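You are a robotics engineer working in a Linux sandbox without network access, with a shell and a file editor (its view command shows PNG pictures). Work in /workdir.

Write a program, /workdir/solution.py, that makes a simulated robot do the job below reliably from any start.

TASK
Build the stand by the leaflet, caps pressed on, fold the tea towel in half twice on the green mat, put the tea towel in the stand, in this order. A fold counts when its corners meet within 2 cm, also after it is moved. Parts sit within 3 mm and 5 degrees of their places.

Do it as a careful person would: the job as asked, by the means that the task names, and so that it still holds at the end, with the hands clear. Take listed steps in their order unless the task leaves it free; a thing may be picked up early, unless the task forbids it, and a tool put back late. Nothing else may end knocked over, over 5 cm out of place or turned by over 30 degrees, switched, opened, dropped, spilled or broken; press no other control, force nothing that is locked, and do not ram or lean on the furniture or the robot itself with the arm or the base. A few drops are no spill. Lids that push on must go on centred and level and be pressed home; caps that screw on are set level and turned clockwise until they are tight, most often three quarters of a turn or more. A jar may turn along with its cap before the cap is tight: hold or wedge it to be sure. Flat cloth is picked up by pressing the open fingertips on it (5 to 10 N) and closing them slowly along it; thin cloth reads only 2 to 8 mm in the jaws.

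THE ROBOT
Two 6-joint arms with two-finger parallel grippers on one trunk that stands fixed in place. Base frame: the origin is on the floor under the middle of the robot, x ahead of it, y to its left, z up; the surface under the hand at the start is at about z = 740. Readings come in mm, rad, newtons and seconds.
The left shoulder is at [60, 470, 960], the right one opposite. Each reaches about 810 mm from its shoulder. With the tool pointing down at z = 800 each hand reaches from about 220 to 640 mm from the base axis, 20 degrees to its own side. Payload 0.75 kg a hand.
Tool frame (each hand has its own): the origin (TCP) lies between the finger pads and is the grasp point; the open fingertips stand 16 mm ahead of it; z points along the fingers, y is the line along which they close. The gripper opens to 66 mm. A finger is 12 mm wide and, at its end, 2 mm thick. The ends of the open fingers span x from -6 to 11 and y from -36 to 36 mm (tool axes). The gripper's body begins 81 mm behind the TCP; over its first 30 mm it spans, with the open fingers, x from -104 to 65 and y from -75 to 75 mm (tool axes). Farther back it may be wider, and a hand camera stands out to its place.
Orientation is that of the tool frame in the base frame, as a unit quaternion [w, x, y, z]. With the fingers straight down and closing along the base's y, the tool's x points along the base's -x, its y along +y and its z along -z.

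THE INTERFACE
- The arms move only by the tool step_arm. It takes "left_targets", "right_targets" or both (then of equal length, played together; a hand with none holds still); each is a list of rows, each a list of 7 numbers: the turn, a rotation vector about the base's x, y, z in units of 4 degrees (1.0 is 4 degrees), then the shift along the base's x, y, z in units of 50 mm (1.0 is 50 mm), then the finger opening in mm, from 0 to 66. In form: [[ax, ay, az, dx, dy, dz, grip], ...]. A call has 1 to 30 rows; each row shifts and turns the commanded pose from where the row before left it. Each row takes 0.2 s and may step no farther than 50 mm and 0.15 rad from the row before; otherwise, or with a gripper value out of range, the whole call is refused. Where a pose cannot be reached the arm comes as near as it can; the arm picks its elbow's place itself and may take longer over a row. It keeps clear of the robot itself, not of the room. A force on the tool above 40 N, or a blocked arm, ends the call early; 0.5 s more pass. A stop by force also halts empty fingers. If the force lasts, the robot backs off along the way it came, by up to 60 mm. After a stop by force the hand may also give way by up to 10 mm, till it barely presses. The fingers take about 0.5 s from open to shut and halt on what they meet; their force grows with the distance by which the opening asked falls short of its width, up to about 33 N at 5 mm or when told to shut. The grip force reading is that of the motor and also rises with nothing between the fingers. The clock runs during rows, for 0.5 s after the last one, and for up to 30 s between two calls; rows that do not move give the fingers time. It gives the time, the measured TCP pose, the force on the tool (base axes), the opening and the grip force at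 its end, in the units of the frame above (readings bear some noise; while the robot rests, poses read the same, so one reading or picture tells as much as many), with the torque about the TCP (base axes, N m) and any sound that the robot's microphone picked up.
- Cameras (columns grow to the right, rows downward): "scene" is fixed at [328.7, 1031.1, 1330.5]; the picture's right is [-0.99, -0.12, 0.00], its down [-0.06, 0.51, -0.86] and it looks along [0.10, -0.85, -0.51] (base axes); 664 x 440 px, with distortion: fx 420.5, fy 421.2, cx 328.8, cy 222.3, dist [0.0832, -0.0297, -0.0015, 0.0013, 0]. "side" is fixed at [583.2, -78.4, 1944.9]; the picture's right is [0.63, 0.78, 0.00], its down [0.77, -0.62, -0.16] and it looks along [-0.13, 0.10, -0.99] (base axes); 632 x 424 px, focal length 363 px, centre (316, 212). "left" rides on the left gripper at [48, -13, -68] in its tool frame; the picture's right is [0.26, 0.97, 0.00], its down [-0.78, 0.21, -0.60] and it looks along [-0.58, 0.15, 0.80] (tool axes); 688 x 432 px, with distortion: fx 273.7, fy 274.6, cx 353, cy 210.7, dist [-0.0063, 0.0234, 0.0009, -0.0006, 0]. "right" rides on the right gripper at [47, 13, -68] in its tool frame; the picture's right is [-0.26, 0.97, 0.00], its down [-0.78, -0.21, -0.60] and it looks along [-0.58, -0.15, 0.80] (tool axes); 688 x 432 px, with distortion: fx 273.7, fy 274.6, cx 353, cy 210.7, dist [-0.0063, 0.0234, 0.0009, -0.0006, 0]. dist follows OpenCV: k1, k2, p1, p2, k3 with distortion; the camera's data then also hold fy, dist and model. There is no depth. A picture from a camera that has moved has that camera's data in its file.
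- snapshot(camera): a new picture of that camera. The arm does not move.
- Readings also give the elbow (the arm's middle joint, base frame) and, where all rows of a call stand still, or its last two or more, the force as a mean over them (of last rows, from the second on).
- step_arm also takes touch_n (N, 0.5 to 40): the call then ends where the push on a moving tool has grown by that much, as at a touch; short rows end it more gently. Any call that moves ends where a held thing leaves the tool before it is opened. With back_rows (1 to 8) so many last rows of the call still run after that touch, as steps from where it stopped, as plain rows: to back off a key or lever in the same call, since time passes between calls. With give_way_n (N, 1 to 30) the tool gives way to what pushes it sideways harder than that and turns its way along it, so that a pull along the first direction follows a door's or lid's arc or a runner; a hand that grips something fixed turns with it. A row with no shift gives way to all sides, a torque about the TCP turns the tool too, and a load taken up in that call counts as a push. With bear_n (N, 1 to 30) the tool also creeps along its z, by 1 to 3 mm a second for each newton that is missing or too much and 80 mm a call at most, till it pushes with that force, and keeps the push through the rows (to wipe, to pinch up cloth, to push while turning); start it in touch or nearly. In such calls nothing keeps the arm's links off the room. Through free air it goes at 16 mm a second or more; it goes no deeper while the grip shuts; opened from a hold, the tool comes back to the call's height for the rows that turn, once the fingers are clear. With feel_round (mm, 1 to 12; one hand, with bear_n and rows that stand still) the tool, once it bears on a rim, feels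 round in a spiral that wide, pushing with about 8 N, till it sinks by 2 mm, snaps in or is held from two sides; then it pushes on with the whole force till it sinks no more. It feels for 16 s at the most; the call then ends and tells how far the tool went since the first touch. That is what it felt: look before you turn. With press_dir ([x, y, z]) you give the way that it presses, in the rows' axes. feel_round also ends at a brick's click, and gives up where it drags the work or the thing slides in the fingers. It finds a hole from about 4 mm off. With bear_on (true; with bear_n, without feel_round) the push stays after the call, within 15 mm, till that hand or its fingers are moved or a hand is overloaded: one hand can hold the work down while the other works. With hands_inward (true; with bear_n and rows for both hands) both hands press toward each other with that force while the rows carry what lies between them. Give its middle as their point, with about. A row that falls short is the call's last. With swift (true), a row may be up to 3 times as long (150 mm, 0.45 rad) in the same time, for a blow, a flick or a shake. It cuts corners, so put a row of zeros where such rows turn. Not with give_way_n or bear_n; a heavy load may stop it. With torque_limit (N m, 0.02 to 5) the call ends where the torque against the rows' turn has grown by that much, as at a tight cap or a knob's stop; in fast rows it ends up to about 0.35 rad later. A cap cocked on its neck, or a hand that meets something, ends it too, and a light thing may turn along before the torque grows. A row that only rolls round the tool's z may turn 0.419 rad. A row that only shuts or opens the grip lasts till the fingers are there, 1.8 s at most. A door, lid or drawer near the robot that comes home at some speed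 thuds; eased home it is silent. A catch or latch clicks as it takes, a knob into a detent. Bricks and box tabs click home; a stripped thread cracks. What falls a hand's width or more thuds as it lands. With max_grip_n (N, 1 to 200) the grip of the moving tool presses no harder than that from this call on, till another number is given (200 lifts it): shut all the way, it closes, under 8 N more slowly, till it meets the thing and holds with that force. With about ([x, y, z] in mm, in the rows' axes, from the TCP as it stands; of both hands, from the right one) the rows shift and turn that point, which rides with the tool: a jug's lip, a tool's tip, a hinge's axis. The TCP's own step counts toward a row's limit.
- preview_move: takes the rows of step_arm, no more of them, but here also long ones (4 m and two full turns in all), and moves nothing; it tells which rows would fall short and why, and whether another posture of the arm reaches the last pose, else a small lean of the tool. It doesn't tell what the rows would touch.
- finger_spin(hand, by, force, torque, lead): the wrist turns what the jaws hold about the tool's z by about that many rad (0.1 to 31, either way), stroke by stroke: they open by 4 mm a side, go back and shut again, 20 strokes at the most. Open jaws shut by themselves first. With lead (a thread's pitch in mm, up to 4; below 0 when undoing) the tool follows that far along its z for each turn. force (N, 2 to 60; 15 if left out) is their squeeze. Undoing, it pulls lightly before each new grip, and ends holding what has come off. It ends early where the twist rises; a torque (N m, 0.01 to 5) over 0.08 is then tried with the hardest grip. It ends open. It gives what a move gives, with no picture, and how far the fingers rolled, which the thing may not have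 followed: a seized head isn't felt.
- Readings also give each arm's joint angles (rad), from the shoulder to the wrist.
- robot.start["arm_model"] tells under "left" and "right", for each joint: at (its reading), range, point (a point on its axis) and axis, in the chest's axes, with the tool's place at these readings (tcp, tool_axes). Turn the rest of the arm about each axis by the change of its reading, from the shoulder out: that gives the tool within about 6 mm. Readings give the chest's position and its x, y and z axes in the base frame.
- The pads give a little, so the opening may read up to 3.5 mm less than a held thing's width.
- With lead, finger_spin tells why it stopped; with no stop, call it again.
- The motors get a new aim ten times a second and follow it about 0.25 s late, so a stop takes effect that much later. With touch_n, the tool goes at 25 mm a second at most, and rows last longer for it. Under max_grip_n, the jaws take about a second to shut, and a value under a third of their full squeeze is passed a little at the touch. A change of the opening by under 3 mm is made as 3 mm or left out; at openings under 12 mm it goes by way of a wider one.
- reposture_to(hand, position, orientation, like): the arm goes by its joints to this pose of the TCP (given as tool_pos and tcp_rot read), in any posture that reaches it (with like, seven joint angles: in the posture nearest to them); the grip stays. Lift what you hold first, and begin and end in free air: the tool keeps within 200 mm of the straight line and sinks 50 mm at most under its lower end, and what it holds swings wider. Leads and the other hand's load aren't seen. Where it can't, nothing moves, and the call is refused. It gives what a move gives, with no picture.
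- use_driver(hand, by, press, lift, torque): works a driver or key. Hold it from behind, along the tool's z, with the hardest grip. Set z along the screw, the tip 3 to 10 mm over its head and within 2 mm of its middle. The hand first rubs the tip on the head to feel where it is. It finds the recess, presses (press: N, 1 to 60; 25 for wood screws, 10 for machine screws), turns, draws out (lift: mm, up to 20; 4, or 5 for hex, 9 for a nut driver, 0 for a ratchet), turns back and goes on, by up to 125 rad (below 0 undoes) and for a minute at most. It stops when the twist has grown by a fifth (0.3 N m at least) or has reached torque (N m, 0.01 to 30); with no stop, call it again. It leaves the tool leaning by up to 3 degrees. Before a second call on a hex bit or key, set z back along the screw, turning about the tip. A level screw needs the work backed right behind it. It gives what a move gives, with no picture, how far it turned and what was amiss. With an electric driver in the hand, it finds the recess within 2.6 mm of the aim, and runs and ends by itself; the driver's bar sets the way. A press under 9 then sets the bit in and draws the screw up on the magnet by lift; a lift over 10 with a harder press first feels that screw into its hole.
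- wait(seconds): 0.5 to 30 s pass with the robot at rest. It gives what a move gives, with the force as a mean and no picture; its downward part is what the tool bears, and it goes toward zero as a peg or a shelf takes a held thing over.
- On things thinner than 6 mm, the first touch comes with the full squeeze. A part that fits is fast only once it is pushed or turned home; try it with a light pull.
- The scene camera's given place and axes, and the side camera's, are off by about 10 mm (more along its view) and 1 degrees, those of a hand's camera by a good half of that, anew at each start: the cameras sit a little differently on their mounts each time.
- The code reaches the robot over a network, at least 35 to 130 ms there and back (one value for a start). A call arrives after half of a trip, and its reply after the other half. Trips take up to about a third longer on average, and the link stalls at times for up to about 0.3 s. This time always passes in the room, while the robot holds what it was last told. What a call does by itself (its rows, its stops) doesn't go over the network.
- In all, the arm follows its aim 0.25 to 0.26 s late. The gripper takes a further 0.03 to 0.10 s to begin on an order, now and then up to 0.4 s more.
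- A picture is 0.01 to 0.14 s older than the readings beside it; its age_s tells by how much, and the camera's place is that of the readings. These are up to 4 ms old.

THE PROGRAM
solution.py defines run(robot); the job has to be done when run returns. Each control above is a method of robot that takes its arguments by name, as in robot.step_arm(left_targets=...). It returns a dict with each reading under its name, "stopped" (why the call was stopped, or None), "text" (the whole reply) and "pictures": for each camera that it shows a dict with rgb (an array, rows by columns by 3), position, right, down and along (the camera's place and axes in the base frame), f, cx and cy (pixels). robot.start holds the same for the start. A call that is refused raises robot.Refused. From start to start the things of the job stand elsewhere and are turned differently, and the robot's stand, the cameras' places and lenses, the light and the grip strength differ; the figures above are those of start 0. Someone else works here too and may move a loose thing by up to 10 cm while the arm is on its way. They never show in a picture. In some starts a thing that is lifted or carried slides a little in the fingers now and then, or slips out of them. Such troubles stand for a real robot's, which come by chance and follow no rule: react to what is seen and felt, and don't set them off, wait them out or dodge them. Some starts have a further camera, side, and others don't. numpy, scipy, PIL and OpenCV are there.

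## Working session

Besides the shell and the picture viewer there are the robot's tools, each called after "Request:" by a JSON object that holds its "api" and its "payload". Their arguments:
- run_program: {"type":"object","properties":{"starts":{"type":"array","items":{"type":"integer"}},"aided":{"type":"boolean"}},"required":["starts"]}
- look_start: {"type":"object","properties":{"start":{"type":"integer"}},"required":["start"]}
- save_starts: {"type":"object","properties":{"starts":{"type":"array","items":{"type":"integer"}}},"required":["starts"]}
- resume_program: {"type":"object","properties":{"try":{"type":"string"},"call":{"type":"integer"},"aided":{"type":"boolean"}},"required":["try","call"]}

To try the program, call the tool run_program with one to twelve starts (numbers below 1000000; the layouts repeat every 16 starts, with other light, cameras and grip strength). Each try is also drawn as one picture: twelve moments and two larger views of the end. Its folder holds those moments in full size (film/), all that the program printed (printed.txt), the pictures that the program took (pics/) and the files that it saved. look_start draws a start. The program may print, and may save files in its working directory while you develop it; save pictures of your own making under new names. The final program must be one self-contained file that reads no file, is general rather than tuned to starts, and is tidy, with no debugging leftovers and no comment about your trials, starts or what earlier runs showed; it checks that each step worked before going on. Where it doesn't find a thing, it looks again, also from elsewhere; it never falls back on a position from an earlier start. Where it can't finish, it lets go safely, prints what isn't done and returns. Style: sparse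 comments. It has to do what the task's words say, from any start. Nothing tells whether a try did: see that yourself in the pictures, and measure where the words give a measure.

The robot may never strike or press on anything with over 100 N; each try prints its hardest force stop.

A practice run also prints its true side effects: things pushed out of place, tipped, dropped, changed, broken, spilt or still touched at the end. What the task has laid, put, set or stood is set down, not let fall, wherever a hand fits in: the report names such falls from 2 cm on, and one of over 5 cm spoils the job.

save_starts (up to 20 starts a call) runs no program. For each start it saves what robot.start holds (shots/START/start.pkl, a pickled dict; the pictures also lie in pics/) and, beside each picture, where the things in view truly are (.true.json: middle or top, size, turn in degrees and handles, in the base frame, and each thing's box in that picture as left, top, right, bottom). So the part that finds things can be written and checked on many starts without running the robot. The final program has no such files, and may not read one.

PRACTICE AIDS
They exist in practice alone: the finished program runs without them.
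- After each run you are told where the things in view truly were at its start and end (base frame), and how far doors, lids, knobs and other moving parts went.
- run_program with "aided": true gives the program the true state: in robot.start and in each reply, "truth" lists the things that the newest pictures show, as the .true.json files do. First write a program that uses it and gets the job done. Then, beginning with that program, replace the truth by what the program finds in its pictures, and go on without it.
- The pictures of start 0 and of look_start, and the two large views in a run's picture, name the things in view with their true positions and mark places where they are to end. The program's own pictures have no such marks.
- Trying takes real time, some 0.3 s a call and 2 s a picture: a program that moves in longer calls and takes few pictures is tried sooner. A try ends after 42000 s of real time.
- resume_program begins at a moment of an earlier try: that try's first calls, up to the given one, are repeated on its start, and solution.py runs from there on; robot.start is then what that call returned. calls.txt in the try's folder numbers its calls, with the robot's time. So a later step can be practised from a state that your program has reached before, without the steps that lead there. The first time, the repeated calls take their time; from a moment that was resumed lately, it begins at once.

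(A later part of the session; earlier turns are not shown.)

```bash
cd /workdir/dev && for s in 144 147 148 150 151 152 155 158; do echo -n "$s: "; grep -E "SOUND|CAPSUNK|PROUD|CHECKPOINT part 9" ../runs/122_start$s/log.txt | awk '/SOUND/{printf "%s@%s ",$4,$2} /CAPSUNK/{printf "S "} /PROUD/{printf "P%s ",$2} /CHECK/{printf "| "}'; echo; done; python3 - <<'E'
from lib import *
for s in (144,147,148,150,151,152,155,158):
    seen=[]
    for e in records(f'122_start{s}','shot'):
        z=tuple(sorted(t['centre'][2] for t in e[-1] or [] if t['name']=='dowel cap' and 800<t['centre'][2]<825))
        if e[2] in('cap','stand') and z and (not seen or seen[-1][1]!=z): seen.append((e[1],z))
    print(s,seen)
E
```

```text
144: | S snap@846 P1.91 S snap@940 P2.32 P2.32 P1.92 
147: | S S S S S S snap@953 P1.59 
148: | S snap@683 P0.51 
150: | S S S S snap@890 P0.14 S S S snap@999 P0.29 
151: | S snap@1178 P-1.31 
152: | snap@1003 S P4.83 P4.74 P4.83 P4.87 
155: | S snap@696 P0.82 
158: | S S S S S snap@803 P1.36 S snap@873 P1.71 
144 [(853, (806.0,)), (927, (806.0, 808.0)), (952, (806.0, 806.0))]
147 [(945, (808.0,)), (961, (806.0,))]
148 [(672, (808.0,)), (691, (806.0,))]
150 [(881, (808.0,)), (900, (806.0,)), (989, (806.0, 808.0)), (1010, (806.0, 806.0))]
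151 [(1166, (808.0,)), (1187, (806.0,))]
152 [(1012, (806.0,))]
155 [(687, (808.0,)), (706, (806.0,))]
158 [(795, (808.0,)), (814, (806.0,)), (865, (806.0, 808.0)), (884, (806.0, 806.0))]
```

```bash
cd /workdir/dev && python3 - <<'E'
from lib import *
for s in range(16):
    T=truth_things(s); o=[]
    tray=[t for t in T if t['name']=='slat board'][0]
    for t in T:
        if t['name'] in('long slat','short slat','dowel cap'):
            c=np.array(t['centre']); r=norm(c[:2]-[60,470])
            if r>600: o.append('%s r%d %s %d'%(t['name'][:5],r,c.astype(int).tolist(),t['yaw']))
    print(s,'tray',np.array(tray['centre'][:2]).astype(int),tray['yaw'],tray['size'][:2] if s==0 else '',o)
E
for f in ../runs/{07,08,09,10,11,12}*/log.txt; do awk -v f=$f '/CHECKPOINT cap 2/{exit} /^TAKE/{t=$2" "$3; n++} /SOUND.*thud/{th=" THUD"} /STOP.*left the tool/{ if(t!="") printf "%s %s row %s%s; ", substr(f,9,12), t, $5, th; th=""; k++} /^(PINCH|SCOOP)/{t=""} END{if(k&&n>3) print " takes " n}' $f; done | cut -c1-260; cat ../runs/{07,08,09,10,11,12}*/log.txt | grep -c "^TAKE"
```

```text
122_start144 right long row 5;  takes 29
122_start146 right long row 7 THUD; 122_start146 right long row 5;  takes 27
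122_start149 left long row 7;  takes 11
122_start151 left long row 6;  takes 39
122_start159 left long row 5;  takes 12
484Traceback (most recent call last):
  File "<stdin>", line 4, in <module>
IndexError: list index out of range
```

```bash
cd /workdir/dev && python3 - <<'E'
from lib import *
for s in range(16):
    T=truth_things(s); o=[]
    for t in T:
        if t['name'] in('long slat','short slat','dowel cap'):
            c=np.array(t['centre']); r=norm(c[:2]-[60,470])
            if r>600: o.append('%s r%d %s %d'%(t['name'][:5],r,c.astype(int).tolist(),t['yaw']))
    print(s,o)
for s,n in ((144,520),(146,799),(146,1081),(149,328),(151,642),(159,336)):
    E=records(f'122_start{s}','shot'); f=lambda E:{(*map(int,t['centre']),int(t['yaw'])) for e in E for t in e[-1] if t['name']=='long slat'}
    a=f([e for e in E if n-12<e[1]<n]); b=f([e for e in E if n<e[1]<n+32]); print(s,sorted(a-b),'->',sorted(b-a))
E
for f in ../runs/{07,08,09,10,11}*/log.txt; do n=$(grep -c "^TAKE" $f); [ $n -gt 5 ] && echo -n "${f:8:13}:$n "; done
```

```text
0 []
1 ['short r701 [746, 321, 745] 77']
2 ['short r674 [716, 313, 745] 92', 'dowel r608 [609, 207, 758] 115']
3 ['dowel r625 [674, 352, 749] -136']
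4 ['dowel r686 [741, 383, 749] -113']
5 ['short r679 [723, 323, 751] 159', 'dowel r711 [708, 175, 749] 138']
6 ['short r616 [674, 524, 745] 80']
7 ['short r700 [745, 324, 745] -96', 'dowel r701 [688, 157, 749] 123']
8 ['long  r677 [731, 380, 745] 57']
9 ['short r702 [754, 363, 745] 103', 'dowel r625 [642, 241, 758] -170']
10 ['short r615 [630, 238, 753] -7', 'short r668 [728, 476, 745] -80', 'dowel r610 [655, 333, 749] 128']
11 []
12 ['short r624 [680, 393, 751] -69', 'dowel r634 [651, 239, 758] 46']
13 ['short r686 [746, 437, 745] 68']
14 []
15 ['dowel r680 [734, 379, 749] -129']
144 [(322, 14, 746, -90), (324, 14, 745, -89)] -> [(359, 17, 747, -90)]
146 [(325, -23, 746, -89), (327, -23, 745, -89)] -> [(330, -26, 746, -93)]
146 [(328, -21, 746, -89), (329, -21, 745, -89), (462, 345, 754, -91), (534, -633, 815, -18), (538, -617, 805, 169)] -> []
149 [(423, 316, 754, -89)] -> [(400, 233, 754, -89)]
151 [(368, 309, 754, -89)] -> [(350, 247, 754, -89)]
159 [(429, 444, 754, -88)] -> [(420, 405, 754, -88)]
076_start22/l:22 076_start25/l:15 076_start28/l:19 078_start28/l:8 079_start22/l:22 079_start25/l:30 079_start27/l:18 079_start28/l:28 
```

```bash
cd /workdir/dev && for f in ../runs/122*/log.txt; do awk -v f=$f 'BEGIN{printf "%s: ", substr(f,18,3)} /^HELD/{k++} /^SLID/{printf "s"} /^BUILT/{printf "%d ",k; k=0} /^TAKE/{n++} /STOP.*left the tool/{printf "(slip@%d) ",n} /CHECKPOINT part 9/{exit} END{print ""}' $f; done; grep -h -A1 "STOP.*left the tool" ../runs/{09,10,11}*/log.txt | grep -v "^--\|left the tool.*\[\]" | awk '{print $1, $4}' | sed 's/[-0-9.]*\]\?$//' | sort | uniq -c | sort -rn | head; for s in 145 152; do echo $s; grep -E "^PECK|^HELD|^BUILT" ../runs/122_start$s/log.txt | awk '/HELD/{h=$0} /PECK/{print substr($0,6,125)} /BUILT/{print "--"}' | head -34; done
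```

```text
144: s3 1 1 1 s2 (slip@16) s4 s2 1 1 
145: 2 ss3 1 1 sssss9 1 sssss7 
146: ssssss(slip@19) sssssss(slip@27) 
147: 1 ssss5 1 1 1 1 1 1 1 
148: 1 s2 1 1 s2 1 1 1 1 
149: 1 s(slip@7) ss
150: 1 1 s2 s2 1 2 1 sss4 2 
151: 1 3 ssssssss10 1 (slip@21) 1 1 ssss5 s2 1 
152: 1 3 s2 1 1 sss7 ss3 1 1 
155: s2 1 1 1 1 1 1 1 1 
158: s2 1 1 1 s2 1 s2 1 1 
159: 1 s(slip@7) ss
     21 JOG 
      3 SCOOP 
      2 Traceback call
      1 shot shutD
      1 SCOOP3 
145
long slat 0 [ 1.03 -1.6 ] -2.23 [ 0.    0.07 -0.01  0.84] [-0.73  1.23 -0.73 -0.12] [-0.3  0.1  1.3]
long slat 1 [ 0.39 -3.37] -2.19 [-0.57 -0.25 -0.57 -0.37] [-0.81  0.23 -0.82 -2.02] [-0.4  1.4  1.2]
long slat 1 [ -5.82 -11.58] -1.53 [-0.57 -0.25 -0.57 -0.37] [-0.83 -0.24 -0.83 -0.96] [-0.7  0.8  1.1]
--
long slat 0 [-0.86 -2.54] -2.18 [-0.72 -0.28 -0.73 -1.37] [-0.62  0.76 -0.64 -2.46] [0.1 0.8 1. ]
long slat 0 [-5.4  -7.55] -2.07 [-0.72 -0.28 -0.73 -1.37] [-1.1   0.47 -1.12 -2.26] [ 0.9 -0.8  0.9]
--
short slat 0 [-4.82 -7.26] 0.7 [-0.27 -0.4  -0.19 -0.41] [-1.39 -1.06  0.41 -1.07] [ 1.3 -0.2  1.3]
--
short slat 0 [-6.2 -4.3] -0.33 [-0.68 -0.57 -0.94 -0.57] [-1.3  -0.    0.75 -0.02] [1.1 0.4 2.1]
--
long slat 0 [ 0.54 -0.81] -2.33 [-0.04 -0.96 -0.04 -0.31] [ 0.15 -1.09  0.15 -1.53] [1.3 1.4 2.3]
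long slat 1 [-0.33 -1.3 ] -2.43 [-0.1  -0.39 -0.1   0.33] [ 0.06 -0.    0.05 -0.9 ] [ 2.3 -0.1  0.8]
long slat 2 [3.27 2.37] -2.62 [-0.85  1.53 -0.85  2.74] [-0.37  1.28 -0.37  0.37] [-0.9 -0.9  1.7]
long slat 3 [ 3.14 -5.43] -1.06 [ 0.07 -2.57  0.07 -2.8 ] [-0.64 -0.78 -0.64 -1.58] [-0.7 -0.2  0.7]
long slat 3 [ -4.74 -13.93] -0.7 [ 0.07 -2.57  0.07 -2.8 ] [-0.65 -0.43 -0.66 -2.31] [ 0.5 -0.3  0.6]
--
long slat 0 [ 2.39 -4.87] -1.31 [-0.43 -0.67 -0.44  0.25] [-0.95 -0.67 -0.96 -1.89] [ 0.1 -0.2  1.3]
long slat 0 [ -5.48 -12.71] -1.32 [-0.43 -0.67 -0.44  0.25] [-1.3   0.07 -1.31 -2.22] [ 0.1 -0.9  0.8]
--
short slat 0 [-11.33  -1.4 ] -3.56 [ 0.52 -0.01 -0.68 -0.04] [-0.35 -1.29  1.33 -1.32] [0.4 0.6 1. ]
short slat 1 [-7.13 -5.55] -0.61 [ 0.36  0.22 -0.43  0.22] [-0.45 -0.3  -0.06 -0.3 ] [0.7 0.5 1.8]
--
152
long slat 0 [ 0.87 -5.24] -1.42 [-0.07  0.6  -0.07  0.09] [0.52 0.09 0.52 0.03] [-0.5  1.5  2.3]
long slat 0 [ -9.25 -12.78] -2.28 [-0.07  0.6  -0.07  0.09] [-1.6   1.23 -1.62 -1.21] [-1.6  0.3  1. ]
--
long slat 0 [ 3.36 -0.92] -1.93 [-0.82 -1.02 -0.82  0.32] [-1.14 -0.58 -1.14 -0.  ] [-2.4 -0.2  0.6]
long slat 1 [ 3.01 -0.97] -1.61 [-0.51  0.9  -0.51  0.12] [0.1  2.26 0.1  0.37] [-0.7 -0.3  1.7]
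long slat 2 [ 3.2  -2.81] -1.05 [0.37 0.92 0.37 2.08] [-0.39  1.34 -0.4   0.31] [-0.1 -0.3  1.3]
long slat 2 [ -6.47 -12.13] -1.41 [0.37 0.92 0.37 2.08] [-2.29  0.35 -2.29  0.7 ] [ 0.1 -0.1  0.7]
--
short slat 0 [-7.71 -6.67] -0.0 [ 0.53 -0.32  0.08 -0.32] [ 0.45  2.66 -0.26  2.65] [-1.6 -0.2  0.9]
--
short slat 0 [-7.25 -7.44] 0.12 [0.53 0.45 1.23 0.44] [-0.39  1.86  0.21  1.86] [-1.  -0.4  0.2]
--
long slat 0 [ 1.43 -2.39] -1.66 [ 0.82 -0.61  0.82  0.73] [-0.13  0.96 -0.14 -0.39] [-1.5  0.3  2.4]
long slat 0 [-9.32 -7.79] -2.96 [ 0.82 -0.61  0.82  0.73] [-1.11  0.47 -1.11  0.45] [-0.2  1.1  0.2]
--
long slat 0 [-1.25  2.92] -1.85 [-0.38 -0.09 -0.38  0.6 ] [-0.41  0.54 -0.4   2.9 ] [-0.5 -0.8  5.1]
long slat 1 [ 1.18 -3.49] -3.48 [ 0.7  -0.02  0.7   0.74] [ 0.74 -1.91  0.77  1.52] [ 0.6 -0.2  3.3]
long slat 2 [-1.11  3.2 ] -1.59 [0.13 2.58 0.13 1.27] [0.26 0.86 0.26 1.24] [ 0.6 -0.2  0.4]
long slat 3 [-2.11  3.37] -1.76 [ 0.84 -1.68  0.84 -1.13] [-0.38 -0.27 -0.37  0.95] [-0.9  0.9  1.7]
long slat 3 [-11.62  -6.44] -1.76 [ 0.84 -1.68  0.84 -1.13] [-0.69  0.07 -0.68  1.42] [-0.3 -0.4  2. ]
--
short slat 0 [-11.56  -3.69] -1.86 [0.63 0.31 1.01 0.31] [-1.4   0.9  -0.23  0.9 ] [-2.4 -0.2  1.4]
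--
short slat 0 [-8.53 -8.82] -0.05 [0.86 0.07 0.45 0.07] [-1.03  1.19 -0.24  1.19] [ 1.6 -0.9  1.3]
--
price board 0 [-8.97 -8.97] 0.0 [-0.26 -0.05 -0.28 -0.05] [-0.64 -0.1   0.14 -0.1 ] [-1.1  0.8  1.6]
--
```

```bash
cd /workdir/dev && for f in ../runs/122*/log.txt; do awk -v f=$f 'BEGIN{printf "%s: ", substr(f,18,3)} /^TAKE right/{k=substr($3,1,1)} /hover/{h=1} /pivot/{if(h) printf "%s%.1f/%s ",k,$2,($3=="nan"?"-":sprintf("%.1f",$3)); h=0} /^BUILT/{printf "| "} END{print ""}' $f | cut -c1-420; done
```

```text
144: l3.2/1.0 l0.7/-0.1 l0.6/-0.3 | l0.3/-0.5 | s-0.9/-0.1 | s0.2/-0.1 | l0.1/-0.5 l0.4/-0.2 | l0.5/-0.1 l0.9/0.8 l0.3/-0.2 | s0.8/0.6 s0.1/-0.2 | s0.0/0.0 | | 
145: l0.5/-0.5 l-0.1/-0.4 | l1.9/-0.7 l0.7/-0.6 l0.9/-0.4 | s-0.0/-0.5 | s0.1/-0.2 | l0.6/-0.5 l1.8/0.8 l0.8/1.0 l-0.2/-0.1 l0.9/1.1 l0.1/-0.2 l1.4/0.3 l1.5/0.6 l0.7/-0.1 | l0.0/-0.3 | s0.2/-0.1 s1.4/1.3 s0.6/0.6 s2.3/2.2 s3.5/1.9 s-0.4/1.0 s-0.3/-0.4 | 
146: l3.7/- l1.8/0.3 l0.8/0.9 l0.7/0.7 l3.7/0.2 l0.7/-0.3 l-0.1/-0.2 l1.9/-0.3 l2.2/-0.1 l4.1/- l1.8/-0.2 l1.4/-0.1 l-5.9/-7.0 l0.2/-0.8 l-4.3/-6.4 l-0.7/-3.3 l-3.0/-3.7 l-2.6/-3.8 l-0.6/-3.0 l-0.6/-3.2 l-2.8/-3.7 
147: l0.2/-0.4 | l2.0/-0.5 l1.9/-0.7 l1.8/-0.7 l2.0/-0.7 l0.6/-0.3 | s0.3/0.0 | s0.1/0.0 | l0.5/-0.2 | l2.3/-0.2 | s0.5/0.0 | s0.1/-0.3 | | 
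148: l0.6/-0.3 | l0.3/-0.6 l0.4/-0.2 | s0.3/-0.2 | s0.3/-0.1 | l0.2/-0.7 l0.6/-0.2 | l0.8/-0.3 | s1.1/-0.1 | s0.3/-0.2 | | 
149: l0.1/-0.2 | l2.9/0.6 l-0.1/-0.4 l-0.3/-0.6 l3.6/2.1 l-0.3/-0.3 
150: l0.2/-0.1 | l-0.1/-0.1 | s-0.5/-0.6 s1.0/-0.1 | s-0.5/-0.7 s-1.5/-0.3 | l-0.6/-0.4 | l-0.3/-0.4 l-0.4/-0.4 | s-0.1/-0.3 | s-0.4/-0.7 s-0.5/-0.6 s-0.5/-0.5 s-0.1/-0.2 | | 
151: l-0.3/-0.3 | l-0.9/-0.5 l-0.5/-0.4 l-0.4/-0.4 | s0.1/-0.6 s0.8/-0.6 s0.6/-0.5 s1.6/-0.1 s4.2/1.6 s0.0/1.5 s3.0/3.1 s2.3/1.0 s-0.8/-0.6 s0.7/0.2 | s-0.2/-0.3 | l0.7/-0.4 | l3.3/-0.2 | s-0.2/-0.6 s0.8/-0.5 s0.8/-0.6 s3.0/1.5 s1.6/-0.3 | s0.2/-0.6 s-0.5/-0.5 | | 
152: l0.9/-0.1 | l0.5/-0.0 l0.1/-0.3 l-0.1/-0.2 | s1.1/-0.6 s-0.6/-0.5 | s-0.7/-0.3 | l0.6/-0.1 | l-0.0/-0.2 l-0.1/-0.3 l-0.6/-0.5 l-0.1/-0.2 l-0.5/-0.7 l-0.8/-0.6 l-0.3/-0.2 | s0.9/-0.7 s-0.5/-0.7 s2.0/-0.2 | s1.0/-0.2 | | 
155: l0.2/-0.8 l0.9/-0.3 | l-0.2/-0.2 | s2.2/-0.5 | s1.2/-0.3 | l1.1/-0.1 | l2.1/-0.1 | s0.2/-0.2 | s0.1/-0.2 | | 
158: l2.0/0.8 l0.3/-0.4 | l-0.5/-0.0 | s2.2/-0.1 | s1.5/-0.2 | l0.4/-0.6 l-0.3/-0.3 | l0.0/-0.0 | s2.4/1.0 s0.9/-0.4 | s1.8/-0.3 | | 
159: l0.6/-0.0 | l4.5/1.9 l1.6/-0.3 l1.7/-0.1 l1.9/1.0 l0.2/-0.6 l2.7/0.5 
```

```bash
cd /workdir/dev && for f in $(grep -l "^DRAG" ../runs/*/log.txt); do echo -n "${f:8:12}: "; grep -A4 "^DRAG" $f | grep -E "^DRAG|^BAR" | sed 's/ slat//; s/\.[0-9]*//g; s/  */ /g' | tr '\n' ' ' | cut -c1-330; echo; done; python3 - <<'E'
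from lib import *
S=start(1); print(np.array(S['arm_model']['left']['range']).T)
a=Arm('left',S)
for r in (600,640,660,680,700,710,720):
    p=np.array([60+r,470,747.]); print(r,[ '%d:%.2f'%(q,a.margin(tip_pose(p,0,rad(q)))) for q in (10,20,25,30,35,40,45)])
E
grep -n "def \|^P = \|^class" ../src/h_towel.py | cut -c1-260
```

```text
032_start1/l: DRAG [746 314 747] 15 BAR short [730 317 736 ] 82 0 1 DRAG [730 317 747 ] 30 BAR short [708 321 736] 87 0 1 

079_start25/: DRAG [752 357 751] [-68 -15 -0 ] BAR short [688 345 740] 102 0 1 DRAG [688 345 751] [-19 -4 -0 ] BAR short [681 344 741] 98 0 1 DRAG [681 344 752] [-19 -3 -0 ] 

122_start145: DRAG [746 314 747] [-102 23 -0 ] DRAG [747 315 748 ] [-102 23 -0 ] BAR short [645 338 737 ] 76 0 0 DRAG [731 318 747] [-86 24 -0 ] BAR short [645 343 736] 74 0 0 

122_start151: DRAG [740 323 747] [-114 11 -0 ] BAR short [626 334 736] 84 0 0 

122_start152: DRAG [745 375 753] [-62 41 -0 ] BAR long [716 396 741] 46 0 1 DRAG [715 395 752] [-25 24 -0 ] BAR long [714 395 740 ] -130 0 1 DRAG [715 397 752] [-26 22 -0 ] BAR long [710 397 741] -131 0 1 

[[-3.05 -1.82  0.    0.03 -3.05 -1.83 -3.05]
 [ 3.05  1.22  0.    3.11  3.05  2.2   3.05]]
600 ['10:0.14', '20:0.27', '25:0.31', '30:0.24', '35:0.09', '40:-0.06', '45:-0.54']
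640 ['10:-0.25', '20:0.11', '25:0.17', '30:0.22', '35:0.22', '40:0.06', '45:-0.09']
660 ['10:-0.25', '20:-0.02', '25:0.08', '30:0.14', '35:0.19', '40:0.13', '45:-0.03']
680 ['10:-0.25', '20:-0.25', '25:-0.05', '30:0.05', '35:0.11', '40:0.15', '45:0.04']
700 ['10:-0.25', '20:-0.25', '25:-0.25', '30:-0.10', '35:0.01', '40:0.07', '45:0.10']
710 ['10:-0.25', '20:-0.25', '25:-0.25', '30:-0.25', '35:-0.06', '40:0.02', '45:0.06']
720 ['10:-0.25', '20:-0.25', '25:-0.25', '30:-0.25', '35:-0.17', '40:-0.04', '45:0.01']
5:P = dict(aside=12, ahead=18, roll=15, outside=6, taut=7, scoop2=64, hem2=45, reach=275, low=9, across2=8, roll2=0, pin=8,  #dev
14:def over(arm, point, heading, pitch=0.0, roll=0.0):
21:def tips(arm):
25:class Folder(Builder):
28:    def cloth(self, shots):
32:    def look_over_mat(self):
40:    def lane(self):
44:    def square_towel(self, ahead):
58:    def free_towel(self):
67:    def free_corner(self, arm, view, towel):
80:    def pry(self, arm, spot):
97:    def pinch_corner(self, arm, towel):
124:    def far_corners(self, edge, legs, reach, tag):
132:    def fold_lengthwise(self):
139:        def both(*stops):
179:    def slide(self, stops, spots, force=4.0):
183:        def poses(height, stretch, *places):
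199:    def measure_end(self, arm, guess, half=HALF_WIDTH):
212:    def scoop(self, arm, edge):
241:    def fold_across(self):
249:        def path(*stops):
274:    def smooth(self):
298:    def match_corners(self):
303:    def even_out(self, corner, layers):
318:    def jog(self, arm, end, travel, thickness):
335:    def find_folded(self):
344:    def steer(self, arm, end):
365:    def take_closed_corner(self, arm):
387:    def stow(self):
405:    def tidy(self):
```

```bash
cd /workdir && python3 - <<'E'
exec(open('dev/ed.py').read())
sub('src/c_shot.py',('''    @functools.cached_property
    def colours(self):
        """The colour class of each pixel."""
        red, green, blue = np.moveaxis(self.smooth * self.arm.tint + 1, -1, 0)
''','''    def tinted(self):
        """Red, green and blue without the colour cast; red that is burnt out is guessed from the other two."""
        red, green, blue = np.moveaxis(self.smooth * self.arm.tint + 1, -1, 0)
        return np.where(self.smooth[..., 0] > 243, np.maximum(red, green * np.sqrt(green / blue)), red), green, blue

    @functools.cached_property
    def colours(self):
        """The colour class of each pixel."""
        red, green, blue = self.tinted()
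'''))
sub('src/e_find.py',("red, _, blue = np.moveaxis(cv2.GaussianBlur(shot.smooth, (0, 0), 1) * shot.arm.tint, -1, 0)","red, _, blue = (cv2.GaussianBlur(channel, (0, 0), 1) for channel in shot.tinted())"),
('''    """How far a held slat has turned between the pads since the picture before, and by how much that may be off."""
    if bar is BOARD:
        return 0.0, np.inf
''','''    """How far a held slat has turned between the pads since the picture before, and whether that is more than they give."""
    if bar is BOARD:
        return 0.0, False
'''),
("return (rough, rad(1.8)) if np.isnan(fine) else (fine, rad(0.5))","return (rough, abs(rough) > rad(1.8)) if np.isnan(fine) else (fine, not -1.1 < deg(fine) < 0.6)"))
sub('src/b_arm.py',('''        self.arms = (self.left, self.right)
''','''        self.arms = (self.left, self.right)
        self.snaps = 0
'''),('''            arm.update(reply)
''','''            arm.update(reply)
        self.snaps += bool(re.search(r'heard:.*snap', reply['text']))
'''))
sub('src/f_hand.py',('''        """Pushes straight down with each force in turn, following what gives way until the tool is down to floor."""
        bias = arm.aim - arm.reading_for(arm.goal)
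''','''        """Pushes straight down with each force in turn, until the tool is down to floor or something snaps in."""
        bias, snaps = arm.aim - arm.reading_for(arm.goal), self.snaps
'''),("if arm.goal[2, 3] < floor:","if arm.goal[2, 3] < floor or self.snaps > snaps:"),
("def least_pitch(arm, point, heading, margin=0.12):\n    for pitch in rad(np.arange(0, 41, 2.5)):","def least_pitch(arm, point, heading, margin=0.12, most=40):\n    for pitch in rad(np.arange(0, most + 1, 2.5)):"))
sub('src/g_build.py',("bias, (angle, doubt) =","bias, (angle, slid) ="),("if abs(angle) > doubt:","if slid:"),
('''        share = share_of(bar.colour, spine(bar, self.stand @ spot), self.measure_stand())
        say('BUILT', len(self.built), float(share), 'call', self.calls)  #dev
        if share < 0.3:
''','''        shots = self.measure_stand()
        share = share_of(bar.colour, spine(bar, self.stand @ spot), shots)
        _, support = fit(bar.shape, self.stand @ spot, shots, np.array([1, 1, 1, 0.1, 0.1, 0.3]))
        say('BUILT', len(self.built), float(share), float(support), 'call', self.calls)  #dev
        if support + 0.3 * share < 0.58:
'''),
('''        try:
            self.put(arm, held, spot, height, frame(at_height(spot[:3, 3], height + held[2, 3]), arm.goal[:3, :3]))
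''','''        gate = at_height(spots[0][:3, 3], height + held[2, 3])
        try:
            self.put(arm, held, spot, height, *(frame(gate, tool[:3, :3]) for tool in (arm.goal, spot @ inverse(held))))
'''))
E
grep -n "drag(\|least_pitch" src/*.py; sed -n 1,135p src/h_towel.py
```

```text
src/f_hand.py:35:def least_pitch(arm, point, heading, margin=0.12, most=40):
src/f_hand.py:130:    def drag(self, arm, start, end, heading):
src/f_hand.py:132:        pitch = max(least_pitch(arm, spot, heading) for spot in (start, end))
src/g_build.py:183:        self.drag(arm, centre + 2 * ahead, centre + 2 * ahead + by, heading)
src/h_towel.py:110:        pitch, ahead = least_pitch(arm, end - 8 * corner[:3, 0], heading), (corner[:3, 3] - end) @ towel[:3, 0]
src/h_towel.py:220:        pitch, push = max(least_pitch(arm, spot, heading) for spot in (pin, edge[:3, 3])), {arm: -P['force2'] * UP}
src/h_towel.py:350:        pitch = max(rad(10), *(least_pitch(arm, *stop) for stop in stops))


# ---------------------------------------------------------------- the towel

P = dict(aside=12, ahead=18, roll=15, outside=6, taut=7, scoop2=64, hem2=45, reach=275, low=9, across2=8, roll2=0, pin=8,  #dev
         lanes=((0, -100, 10), (-20, -85, 7), (20, -85, 7)), force2=10, twist=12, bite=21, rub={2: 2.0, 4: 3.5}, stop=3, switch=28, ups=(6, 9, 11), aim2=4,  #dev
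         stops=((-15, 110, 90, 0), (-25, 20, 90, 0.18), (-15, -55, 85, 0.55), (35, -80, 65, 0.82), (78, -72, 42, 1), (82, -56, 8, 1)))  #dev
PINCH = 48.0
STAND_BOX = [list(itertools.product(np.linspace(-146, 146, 9), (-116, 116), (-12, 0)))]
BUILT_BOX = [list(itertools.product(np.linspace(-146, 146, 9), (-116, 116), (-12, WOOD_TOP)))]
HALF_WIDTH = 68.0


def over(arm, point, heading, pitch=0.0, roll=0.0):
    """The fingertips at point, the hand leaning as far as its reach asks for."""
    point = np.asarray(point, float)
    pose = frame(point, spin(toward(heading) * roll)) @ tip_pose(np.zeros(3), heading, pitch)
    return leaned(arm, pose, point, 0.12)


def tips(arm):
    return apply(arm.pose, TIP * UP)


class Folder(Builder):
    """Folds the towel and lays it in the stand."""

    def cloth(self, shots):
        box = BUILT_BOX if self.built else STAND_BOX
        return ClothView([shot.without(box, self.stand) for shot in shots], self.mat)

    def look_over_mat(self):
        shots = []
        for arm in self.arms:
            spots = [np.array([x, self.mat[1, 3] + arm.side * 160, CLOTH]) for x in (310, 460, 600)]
            shots += [self.look(arm, spot, 0, 340, 12, 8, 'towel') for spot in spots]
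            self.rest(arm)
        return self.cloth(shots)

    def lane(self):
        """The y at which the open towel lies on the mat, clear of the stand."""
        return max(self.mat[1, 3] + np.clip(-self.mat[1, 3], -15, 15), apply(self.stand, STAND_BOX[0])[:, 1].max() + 225)

    def square_towel(self, ahead):
        """Slides the open towel until it lies square, so far ahead of the mat's middle; returns its pose."""
        for attempt in range(3):
            towel, share = self.look_over_mat().whole(TOWEL)
            home = frame([self.mat[0, 3] + ahead, self.lane(), CLOTH])
            say('TOWEL', towel[:3, 3], float(deg(bearing(towel[:, 0]))), float(share), 'home', home[:3, 3]); peek(self, 'towel')  #dev
            if share < 0.4:
                raise Trouble('the towel does not lie open')
            spots = {arm: np.array([np.clip((home - towel)[0, 3], -60, 45), arm.side * 145, 0]) for arm in self.arms}
            if attempt == 2 or max(norm(apply(home, spot) - apply(towel, spot)) for spot in spots.values()) < 16:
                return towel
            overlap = 135 - apply(inverse(self.stand) @ towel, [[x, -TOWEL[1], 0] for x in (-TOWEL[0], TOWEL[0])])[:, 1].min()
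            self.slide([towel, shifted(towel, max(overlap, 0) * self.stand[:3, 1]), home], spots)

    def free_towel(self):
        for _ in range(3):
            view = self.look_over_mat()
            towel, _ = view.whole(TOWEL)
            peek(self, 'towel')  #dev
            if not any(self.free_corner(arm, view, towel) for arm in self.arms):
                return
        raise Trouble('a corner of the towel is caught')

    def free_corner(self, arm, view, towel):
        """Pulls the far corner on the arm's side out from under the leaflet or the tray; returns whether it had to."""
        corner = towel @ frame([TOWEL[0], arm.side * TOWEL[1], 0])
        beyond, beside = view.covered(corner, arm.side)
        say('   covered', arm.side, beyond, beside)  #dev
        if beside < 22:
            return False
        if beyond > beside:
            self.pry(arm, corner @ frame([-30, -arm.side * 20, 0]))
        x, way = (-60, [-40, 0, 0]) if beyond > beside else (70, [0, -arm.side * 75, 0])
        self.slide([towel, towel, towel @ frame(way)], {hand: np.array([x, hand.side * 160, 0]) for hand in self.arms}, 6)
        return True

    def pry(self, arm, spot):
        """Spreads the fingers: one draws the cloth at spot back along its x, the other keeps what is beyond from following."""
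        point, out, widths = spot[:3, 3], spot[:3, 0], np.linspace(12, OPEN, 15)
        upright = tip_pose(np.zeros(3), handy(arm, point, bearing(spot[:, 1])))
        pose = leaned(arm, frame(point, spin(-rad(12) * spot[:3, 1])) @ upright, point, 0.2)
        apart, push = pose[:3, 1] * np.sign(pose[:3, 1] @ out), {arm: -6 * UP}
        poses = [shifted(pose, width / 2 * apart - max(width - 34, 0) * out) for width in widths]
        self.travel(arm, shifted(poses[0], -100 * pose[:3, 2]), raised(poses[0], 14), opening=widths[0])
        self.settle(arm, within=2)
        self.move(arm, poses[0], speed=30)
        self.move_together({arm: poses[:1] * 2}, speed=0, push=push)
        say('PRY', tips(arm) - apply(arm.goal, TIP * UP), float(deg(np.arccos(-pose[2, 2])))); self.shoot(arm, 'pry')  #dev
        self.move_together({arm: poses[1:]}, speed=0, grips={arm: OPEN}, push=push)
        say('PRY', tips(arm) - apply(arm.goal, TIP * UP)); self.shoot(arm, 'pry')  #dev
        self.move(arm, shifted(arm.pose, -20 * pose[:3, 2]), shifted(poses[-1], -100 * pose[:3, 2]), speed=80)
        self.rest(arm)

    def pinch_corner(self, arm, towel):
        """Pinches up the far corner on the arm's side; returns the hand's pitch and how far the corner is ahead of it."""
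        guess = towel @ frame([TOWEL[0], arm.side * TOWEL[1], 0])
        for distance, reach in ((210, 40), (280, 70)):
            shot = self.look(arm, apply(guess, [-25, -arm.side * 25, 0]), 0, distance, 13, 12, 'corner')
            corner, share = self.cloth([shot]).corner(guess, arm.side, (50, 50), reach)
            say('CORNER', arm.name, corner[:3, 3], float(deg(bearing(corner[:, 0]))), float(share))  #dev
            if share > 0.6:
                break
        if share < 0.4:
            raise Trouble('a corner of the towel is not where it was')
        heading, inward = bearing(corner[:, 0]), -arm.side * corner[:3, 1]
        end = apply(corner, [-P['ahead'], 0, 0]) + (P['aside'] + PINCH) * inward
        pitch, ahead = least_pitch(arm, end - 8 * corner[:3, 0], heading), (corner[:3, 3] - end) @ towel[:3, 0]
        end -= 10 * pitch * corner[:3, 0]
        start = end - (PINCH / 2 - 1) * inward
        self.travel(arm, tip_pose(start + 70 * UP, heading, pitch), tip_pose(start + 9 * UP, heading, pitch), opening=PINCH)
        self.settle(arm, within=2)
        self.move(arm, tip_pose(start - 6 * UP, heading, pitch), speed=30)
        self.move_together({arm: [tip_pose(end - 6 * UP, heading, pitch)]}, speed=12, pressing=True, grips={arm: 0})
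        self.jaws(arm, 0, 2)
        say('PINCH', arm.name, float(deg(pitch)), arm.opening, arm.force, (arm.pose - arm.goal)[:3, 3])  #dev
        self.move(arm, tip_pose(end + 14 * UP, heading, pitch), speed=60)
        if arm.opening < 1:
            raise Trouble(f'the {arm.name} hand missed the towel')
        return pitch, ahead

    def far_corners(self, edge, legs, reach, tag):
        """The corners at both ends of a far edge as each hand sees them from where it is, and how well."""
        found = [self.cloth([self.shoot(arm, tag)]).corner(edge @ frame([0, arm.side * TOWEL[1], 0]), arm.side, legs, reach, 6)
                 for arm in self.arms]
        corners, shares = np.array([corner[:3, 3] for corner, _ in found]), np.array([share for _, share in found])
        c = peek(self, tag); say('FAR', tag, corners[:, :2].ravel(), shares, *([] if c is None else ['lower', (corners - c[[0, 1]])[:, :2].ravel(), 'top', (corners - c[[3, 2]])[:, :2].ravel()]))  #dev
        return corners, shares

    def fold_lengthwise(self):
        """Lifts the towel by its far corners, lays half of it toward the robot and the other half back over it."""
        towel = self.square_towel(-42)
        holds = {arm: self.pinch_corner(arm, towel) for arm in self.arms}
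```

```bash
cd /workdir && python3 - <<'E'
exec(open('dev/ed.py').read())
s=open('src/f_hand.py').read(); s=s[:s.index('\n    def drag(')]; open('src/f_hand.py','w').write(s)
between('src/g_build.py','    def bring_near(','    def pass_slat(','''    def bring_near(self, arm, bar, pose):
        """Rakes a slat that lies beyond a good grip toward the robot with the shut fingers, as far as the table is bare."""
        centre, heading = pose[:3, 3], arm.natural_heading(pose[:3, 3])
        ahead = toward(heading + wrap(bearing(pose[:, 1]) - heading, np.pi))
        shot = self.look(arm, centre - 125 * ahead, heading, 260, 4, 4, 'lane')
        lanes = [spine(bar, shifted(pose, -step * ahead - SLAT_HEIGHT * UP)) for step in range(25, 130, 5)]
        by = -max(10 + 5 * np.cumprod([share_of(WOOD, lane, [shot]) > 0.9 for lane in lanes]).sum(), 25) * ahead
        points = [centre + 16 * ahead + 3 * UP + share * by for share in (0, 0.3, 0.6, 1)]
        hook = [tip_pose(point, heading, least_pitch(arm, point, heading, 0.08, 45)) for point in points]
        self.travel(arm, raised(hook[0], 45), raised(hook[0], 18), opening=0)
        self.settle(arm, within=2)
        self.move_together({arm: hook[:1]}, speed=30, push={arm: -2 * UP})
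        say('DRAG', centre, by, apply(arm.pose, TIP * UP) - apply(arm.goal, TIP * UP), arm.force); self.shoot(arm, 'rake')  #dev
        self.move_together({arm: hook[1:]}, speed=40, push={arm: -2 * UP})
        self.move(arm, raised(shifted(hook[-1], 6 * ahead), 50), speed=100)
        self.jaws(arm, OPEN)
        return shifted(pose, by)

''')
between('src/g_build.py','    def pass_cap(',None,'''    def pass_cap(self):
        """Stands a cap where the right hand takes it; a hand that had to lean far sets it down farther from its shoulder."""
        if not self.caps:
            self.survey_parts()
        if not self.caps:
            raise Trouble('no cap was found')
        self.caps.sort(key=lambda spot: norm(spot - self.swap))
        spot = self.caps.pop(0)
        for _ in range(4):
            arm = self.nearer_arm(spot)
            pose = self.measure_cap(arm, spot)
            upright = pose[2, 2] > 0.9
            if upright and norm(pose[:2, 3] - self.right.shoulder[:2]) < 560:
                break
            if upright or norm(pose[:2, 3] - arm.shoulder[:2]) > 560:
                spot = self.carry_cap(arm, pose)
            else:
                spot = self.turn_cap(arm, pose)
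            self.rest(arm)
            if upright:
                return spot
        else:
            raise Trouble('a cap does not stand upright')
        self.rest(arm)
        return pose[:3, 3]

    def carry_cap(self, arm, pose):
        held = self.take_upright_cap(arm, pose)
        spots = [self.swap + [0, -arm.side * y, CAP_HEIGHT / 2] for y in range(0, 161, 20)]
        place = max((frame(spot, rz(arm.natural_heading(spot))) for spot in spots),
                    key=lambda place: min(arm.margin(raised(place, 55) @ inverse(held)), 0.05))
        heading = arm.natural_heading(pose[:3, 3])
        reach = min(norm(pose[:2, 3] - arm.shoulder[:2]), 500)
        self.put(arm, held, place, CARRY[arm.name] + 5, tool_pose(at_height(arm.shoulder + reach * toward(heading), CARRY[arm.name] + 17), heading))
        return place[:3, 3]

    def over_dowel(self, seat, held):
        """The tool's pose in which the held cap stands on top of that seat's dowel."""
        arm = self.right
        for again in (False, True):
            if again:
                self.measure_stand()
            top = apply(self.stand, at_height(seat, RED_TOP))
            heading = arm.natural_heading(top)
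            shot = self.look(arm, top, heading, 125, 14, 10, 'stub')
            stub, overlap = match(STUB, frame(top), [shot], [red_near(shot, top - 5 * UP, 12)], [2, 2, 0, 0])
            if overlap > 0.7:
                break
        cap = shot.tool @ held
        seen, covers = match(CAP, cap, [shot], [red_near(shot, cap[:3, 3], 15)], [1, 1, 0, 0])
        say('STUB', stub[:3, 3] - top, overlap, 'in hand', (inverse(cap) @ seen)[:3, 3], covers)  #dev
        if overlap < 0.7 or covers < 0.75 or norm((seen - cap)[:3, 3]) > 4:
            raise Trouble('a cap or its dowel is not where it was')
        return frame(stub[:3, 3] + CAP_HEIGHT / 2 * UP, rz(heading - arm.side * CAMERA_TURN)) @ inverse(seen) @ shot.tool

    def set_cap(self, seat):
        """Fetches a cap and feels it onto its dowel. It is only let go once it has sunk."""
        arm = self.right
        held = self.take_upright_cap(arm, self.measure_cap(arm, self.pass_cap()))
        for _ in range(3):
            aim = self.over_dowel(seat, held)
            aim = shifted(aim, self.trials.pop(0) if self.trials else np.zeros(3))  #dev
            self.move(arm, raised(aim, 22))
            bias = self.home_in(arm, raised(aim, 5), within=0.5)
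            self.sink(arm, [raised(arm.goal, -4)], bias, 1.0)
            say('   touch', (arm.pose - aim)[:3, 3], arm.force); t = self.clock  #dev
            felt = self.send({arm: [arm.aim] * 3}, bear_n=8, feel_round=4, press_dir=[0, 0, -1])
            say('CAPSUNK', self.clock - t, (arm.pose - aim)[:3, 3], arm.opening, felt)  #dev
            if arm.pose[2, 3] < aim[2, 3] - 3.5 or self.snaps > len(self.capped):
                self.let_go(arm)
                return
            self.move(arm, raised(arm.goal, 30), speed=60)
        raise Trouble('a cap does not go on its dowel')

    def cap_on(self, seat):
        """The middle of the cap on that seat's dowel, if there is one."""
        try:
            centre = self.measure_cap(self.right, apply(self.stand, seat))[:3, 3]
        except Trouble:
            return None
        say('CAPPED', centre - apply(self.stand, seat))  #dev
        return centre if norm(centre - apply(self.stand, seat)) < 18 else None

    def add_cap(self, seat):
        """Each cap snaps once as it goes home."""
        arm = self.right
        if not self.troubled or self.cap_on(seat) is None:
            self.set_cap(seat)
        if self.cap_on(seat) is None:
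            raise Trouble('a cap did not stay on its dowel')
        if self.snaps == len(self.capped):
            head = apply(self.stand, seat + CAP_HEIGHT / 2 * UP)
            above = tool_pose(head + (TIP + 3) * UP, arm.natural_heading(head))
            self.travel(arm, raised(above, 40), raised(above, 14), opening=0)
            self.settle(arm, within=1.5, tries=3)
            self.follow({arm: [above]}, speed=30)
            self.press(arm, [5, 8, 12, 16, 20, 25, 30] if self.snaps == len(self.capped) else [], 0)
            say('PROUD', apply(inverse(self.stand) @ arm.pose, TIP * UP)[2] - SLATS_TOP - CAP_HEIGHT)  #dev
            self.move(arm, raised(arm.pose, 40), speed=60)
            self.jaws(arm, OPEN)
        if self.snaps == len(self.capped):
            raise Trouble('a cap is not home')
        self.capped.append(seat)
        self.measure_stand()
''')
E
cd dev; python3 - <<'E'
from lib import *
class R:
    start=start(4); Refused=KeyError
class J(Job):
    def send(self,aims,grips=None,**o):
        for a,p in aims.items():
            self.worst=min(self.worst,min(a.margin(a.fk(q+a.lag(q,0*q))) for q in p)); self.q3=max(self.q3,max(abs(q[3]) for q in p)); a.aim=p[-1]; a.read=a.reading_for(a.goal)
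    def grasp(self,arm,pose,opening):
        arm.goal=pose; arm.read=arm.aim=arm.reading_for(pose); self.p=deg(np.arccos(-pose[2,2])); return 22
for sw in ([281,9],[331,-36],[281,-36]):
  for c in ([741,383],[708,175],[770,350],[674,352],[620,240],[400,300],[300,200]):
    j=J(R); j.swap=np.array([*sw,740.]); j.worst=9; j.q3=0
    try: p=j.carry_cap(j.left,frame([*c,749.5])); print(sw,c,round(j.p),p[:2],round(j.worst,2),round(j.q3,2))
    except Trouble as t: print(sw,c,round(j.p),t)
E
```

```text
TAKE cap 22 [ 1.59  0.   11.04] [-32.   0.]
[281, 9] [741, 383] 32 [281.   9.] -0.07 0.18
TAKE cap 22 [ 2.08  0.   10.66] [-44.   0.]
[281, 9] [708, 175] 44 [ 281. -151.] -0.04 0.12
TAKE cap 22 [ 2.36  0.   10.35] [-52.  -0.]
[281, 9] [770, 350] 52 the left arm cannot reach [ 293. -118.  803.]
TAKE cap 22 [ 0.62  0.   11.43] [-12.   0.]
[281, 9] [674, 352] 12 [281.   9.] 0.08 0.04
TAKE cap 22 [ 0.31 -0.   11.48] [-6.  0.]
[281, 9] [620, 240] 6 [281.   9.] 0.07 0.01
TAKE cap 22 [ 0.   0.  11.5] [-0.  0.]
[281, 9] [400, 300] 0 [281.   9.] 0.34 0.0
TAKE cap 22 [ 0.   0.  11.5] [-0.  0.]
[281, 9] [300, 200] 0 [281.   9.] 0.34 0.0
TAKE cap 22 [ 1.59  0.   11.04] [-32.   0.]
[331, -36] [741, 383] 32 [331. -36.] 0.09 0.12
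TAKE cap 22 [ 2.08  0.   10.66] [-44.   0.]
[331, -36] [708, 175] 44 [ 331. -136.] -0.03 0.11
TAKE cap 22 [ 2.36  0.   10.35] [-52.  -0.]
[331, -36] [770, 350] 52 the left arm cannot reach [ 324. -178.  768.]
TAKE cap 22 [ 0.62  0.   11.43] [-12.   0.]
[331, -36] [674, 352] 12 [331. -36.] 0.08 0.03
TAKE cap 22 [ 0.31 -0.   11.48] [-6.  0.]
[331, -36] [620, 240] 6 [331. -36.] 0.07 0.01
TAKE cap 22 [ 0.   0.  11.5] [-0.  0.]
[331, -36] [400, 300] 0 [331. -36.] 0.1 0.0
TAKE cap 22 [ 0.   0.  11.5] [-0.  0.]
[331, -36] [300, 200] 0 [331. -36.] 0.1 0.0
TAKE cap 22 [ 1.59  0.   11.04] [-32.   0.]
[281, -36] [741, 383] 32 [281. -36.] 0.03 0.15
TAKE cap 22 [ 2.08  0.   10.66] [-44.   0.]
[281, -36] [708, 175] 44 [ 281. -156.] -0.03 0.12
TAKE cap 22 [ 2.36  0.   10.35] [-52.  -0.]
[281, -36] [770, 350] 52 the left arm cannot reach [ 279. -190.  783.]
TAKE cap 22 [ 0.62  0.   11.43] [-12.   0.]
[281, -36] [674, 352] 12 [281. -36.] 0.08 0.04
TAKE cap 22 [ 0.31 -0.   11.48] [-6.  0.]
[281, -36] [620, 240] 6 [281. -36.] 0.07 0.01
TAKE cap 22 [ 0.   0.  11.5] [-0.  0.]
[281, -36] [400, 300] 0 [281. -36.] 0.2 0.0
TAKE cap 22 [ 0.   0.  11.5] [-0.  0.]
[281, -36] [300, 200] 0 [281. -36.] 0.2 0.0
```

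```bash
cd /workdir && python3 - <<'E'
exec(open('dev/ed.py').read())
between('src/g_build.py','    def take_upright_cap(','    def over_dowel(','''    def take_upright_cap(self, arm, pose):
        tips = pose[:3, 3] - 4.5 * UP
        grip = leaned(arm, tool_pose(tips + TIP * UP, arm.natural_heading(tips)), pose[:3, 3] + 3 * UP, margin=0.01)
        return self.take_cap(arm, frame(pose[:3, 3], rz(heading_of(grip))), grip)

    def put_cap(self, arm, held, tool):
        """Sets the held cap down at the place of tool, with the hand turned that way; it rights itself from a small tilt."""
        axes, heading = (tool @ held)[:3, :3], arm.natural_heading(arm.goal[:3, 3])
        place = frame(tool[:3, 3] - (np.concatenate(CAP) @ axes[2]).min() * UP, axes)
        nearer = arm.shoulder + min(norm((arm.goal[:3, 3] - arm.shoulder)[:2]), 500) * toward(heading)
        self.put(arm, held, place, CARRY[arm.name] + 5, tool_pose(at_height(nearer, CARRY[arm.name] + 20), heading))
        return place[:3, 3]

    def turn_cap(self, arm, pose):
        """Takes a cap that is not upright with the hand leaning one way and sets it down leaning the other."""
        centre, head = pose[:3, 3], pose[:3, 2]
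        heading = bearing(head) if head[2] > -0.9 else arm.natural_heading(centre)
        way = np.sign(toward(heading) @ toward(handy(arm, centre, heading)))
        grip = tool_pose(centre, handy(arm, centre, heading), -way * rad(33))
        held = self.take_cap(arm, pose, leaned(arm, shifted(grip, -9 * grip[:3, 2]), centre, margin=0.03))
        return self.put_cap(arm, held, tool_pose(self.swap + [0, arm.side * 100 * (way < 0), 0], -arm.side * np.pi / 2, way * rad(35)))

    def pass_cap(self):
        """Stands a cap where the right hand takes it."""
        if not self.caps:
            self.survey_parts()
        if not self.caps:
            raise Trouble('no cap was found')
        self.caps.sort(key=lambda spot: norm(spot - self.swap))
        spot = self.caps.pop(0)
        arm = self.nearer_arm(spot)
        for _ in range(4):
            pose = self.measure_cap(arm, spot)
            if pose[2, 2] > 0.9:
                break
            spot = self.turn_cap(arm, pose)
        else:
            raise Trouble('a cap does not stand upright')
        spot = pose[:3, 3]
        if norm((spot - self.swap)[:2]) > 35:
            held = self.take_upright_cap(arm, pose)
            spot = self.put_cap(arm, held, tool_pose(self.swap, arm.natural_heading(self.swap), min(np.arccos(-held[2, 2]), rad(22))))
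        self.rest(arm)
        return spot

''')
E
grep -n "def tool_pose" -A6 src/a_geom.py
cd dev; python3 - <<'E'
from lib import *
class R:
    start=start(4); Refused=KeyError
class J(Job):
    def send(self,aims,grips=None,**o):
        for a,p in aims.items():
            self.worst=min(self.worst,min(a.margin(a.fk(q+a.lag(q,0*q))) for q in p)); self.q3=max(self.q3,max(abs(q[3]) for q in p)); a.aim=p[-1]; a.read=a.reading_for(a.goal)
    def grasp(self,arm,pose,opening):
        arm.goal=pose; arm.read=arm.aim=arm.reading_for(pose); self.p=deg(np.arccos(-pose[2,2])); return 22
    def measure_cap(self,arm,spot): return frame(spot)
import sol; sol.say=lambda *a:0
for sw in ([281,9],[331,-36]):
  for c in ([741,383],[708,175],[770,350],[674,352],[400,300]):
    j=J(R); j.swap=np.array([*sw,740.]); j.worst=9; j.q3=0; j.caps=[np.array([*c,749.5])]
    try: p=j.pass_cap(); print(sw,c,round(j.p),p,round(j.worst,2),round(j.q3,2),end=' turn: ')
    except Trouble as t: print(sw,c,round(j.p),t)
    for h in range(0,360,45):
        j=J(R); j.swap=np.array([*sw,740.]); j.worst=9; j.q3=0
        try: j.turn_cap(j.left,frame([*c,751],rz(rad(h))@ry(rad(86)))); print('ok',end=' ')
        except Trouble as t: print('X%d'%h,end=' ')
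    print()
for sw in ([281,9],[331,-36]):
    for c in ([300,-60],[400,-150],[450,-400]):
      for h in range(0,360,45):
        j=J(R); j.swap=np.array([*sw,740.]); j.worst=9; j.q3=0
        try: j.turn_cap(j.right,frame([*c,751],rz(rad(h))@ry(rad(86)))); print('ok',end=' ')
        except Trouble as t: print('X%d'%h,end=' ')
      print()
E
```

```text
110:def tool_pose(position, heading, pitch=0.0, roll=0.0):
111-    """Fingers down; the hand camera looks along heading, and pitch leans the fingers that way."""
112-    return frame(position, rz(heading) @ rx(roll) @ ry(np.pi - pitch))
113-
114-
115-def heading_of(pose):
116-    return bearing(pose[:3, 1]) - np.pi / 2
[281, 9] [741, 383] 30 [281.     9.   750.94] 0.07 0.09 turn: ok ok ok ok ok ok ok ok 
[281, 9] [708, 175] 42 [281.     9.   752.69] 0.03 0.06 turn: ok ok ok ok ok ok ok ok 
[281, 9] [770, 350] 48 [281.     9.   753.36] 0.04 0.08 turn: X0 ok ok ok ok ok ok ok 
[281, 9] [674, 352] 10 [281.    9.  749.5] 0.04 0.03 turn: ok ok ok ok ok ok ok ok 
[281, 9] [400, 300] 0 [281.    9.  749.5] 0.34 0.0 turn: ok ok ok ok ok ok ok ok 
[331, -36] [741, 383] 30 [331.   -36.   750.94] 0.03 0.07 turn: ok ok X90 ok ok ok ok ok 
[331, -36] [708, 175] 42 [331.   -36.   752.69] 0.03 0.04 turn: ok ok ok ok ok ok ok ok 
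[331, -36] [770, 350] 48 [331.   -36.   753.36] 0.04 0.06 turn: ok ok X90 ok ok ok ok ok 
[331, -36] [674, 352] 10 [331.  -36.  749.5] 0.03 0.03 turn: ok ok ok ok ok ok ok ok 
[331, -36] [400, 300] 0 [331.  -36.  749.5] 0.1 0.0 turn: ok ok ok ok ok ok ok ok 
ok ok ok ok ok ok ok ok 
ok ok ok ok ok ok ok ok 
ok ok ok ok ok ok ok ok 
ok ok ok ok ok ok ok ok 
ok ok ok ok ok ok ok ok 
ok ok ok ok ok ok ok ok 
```

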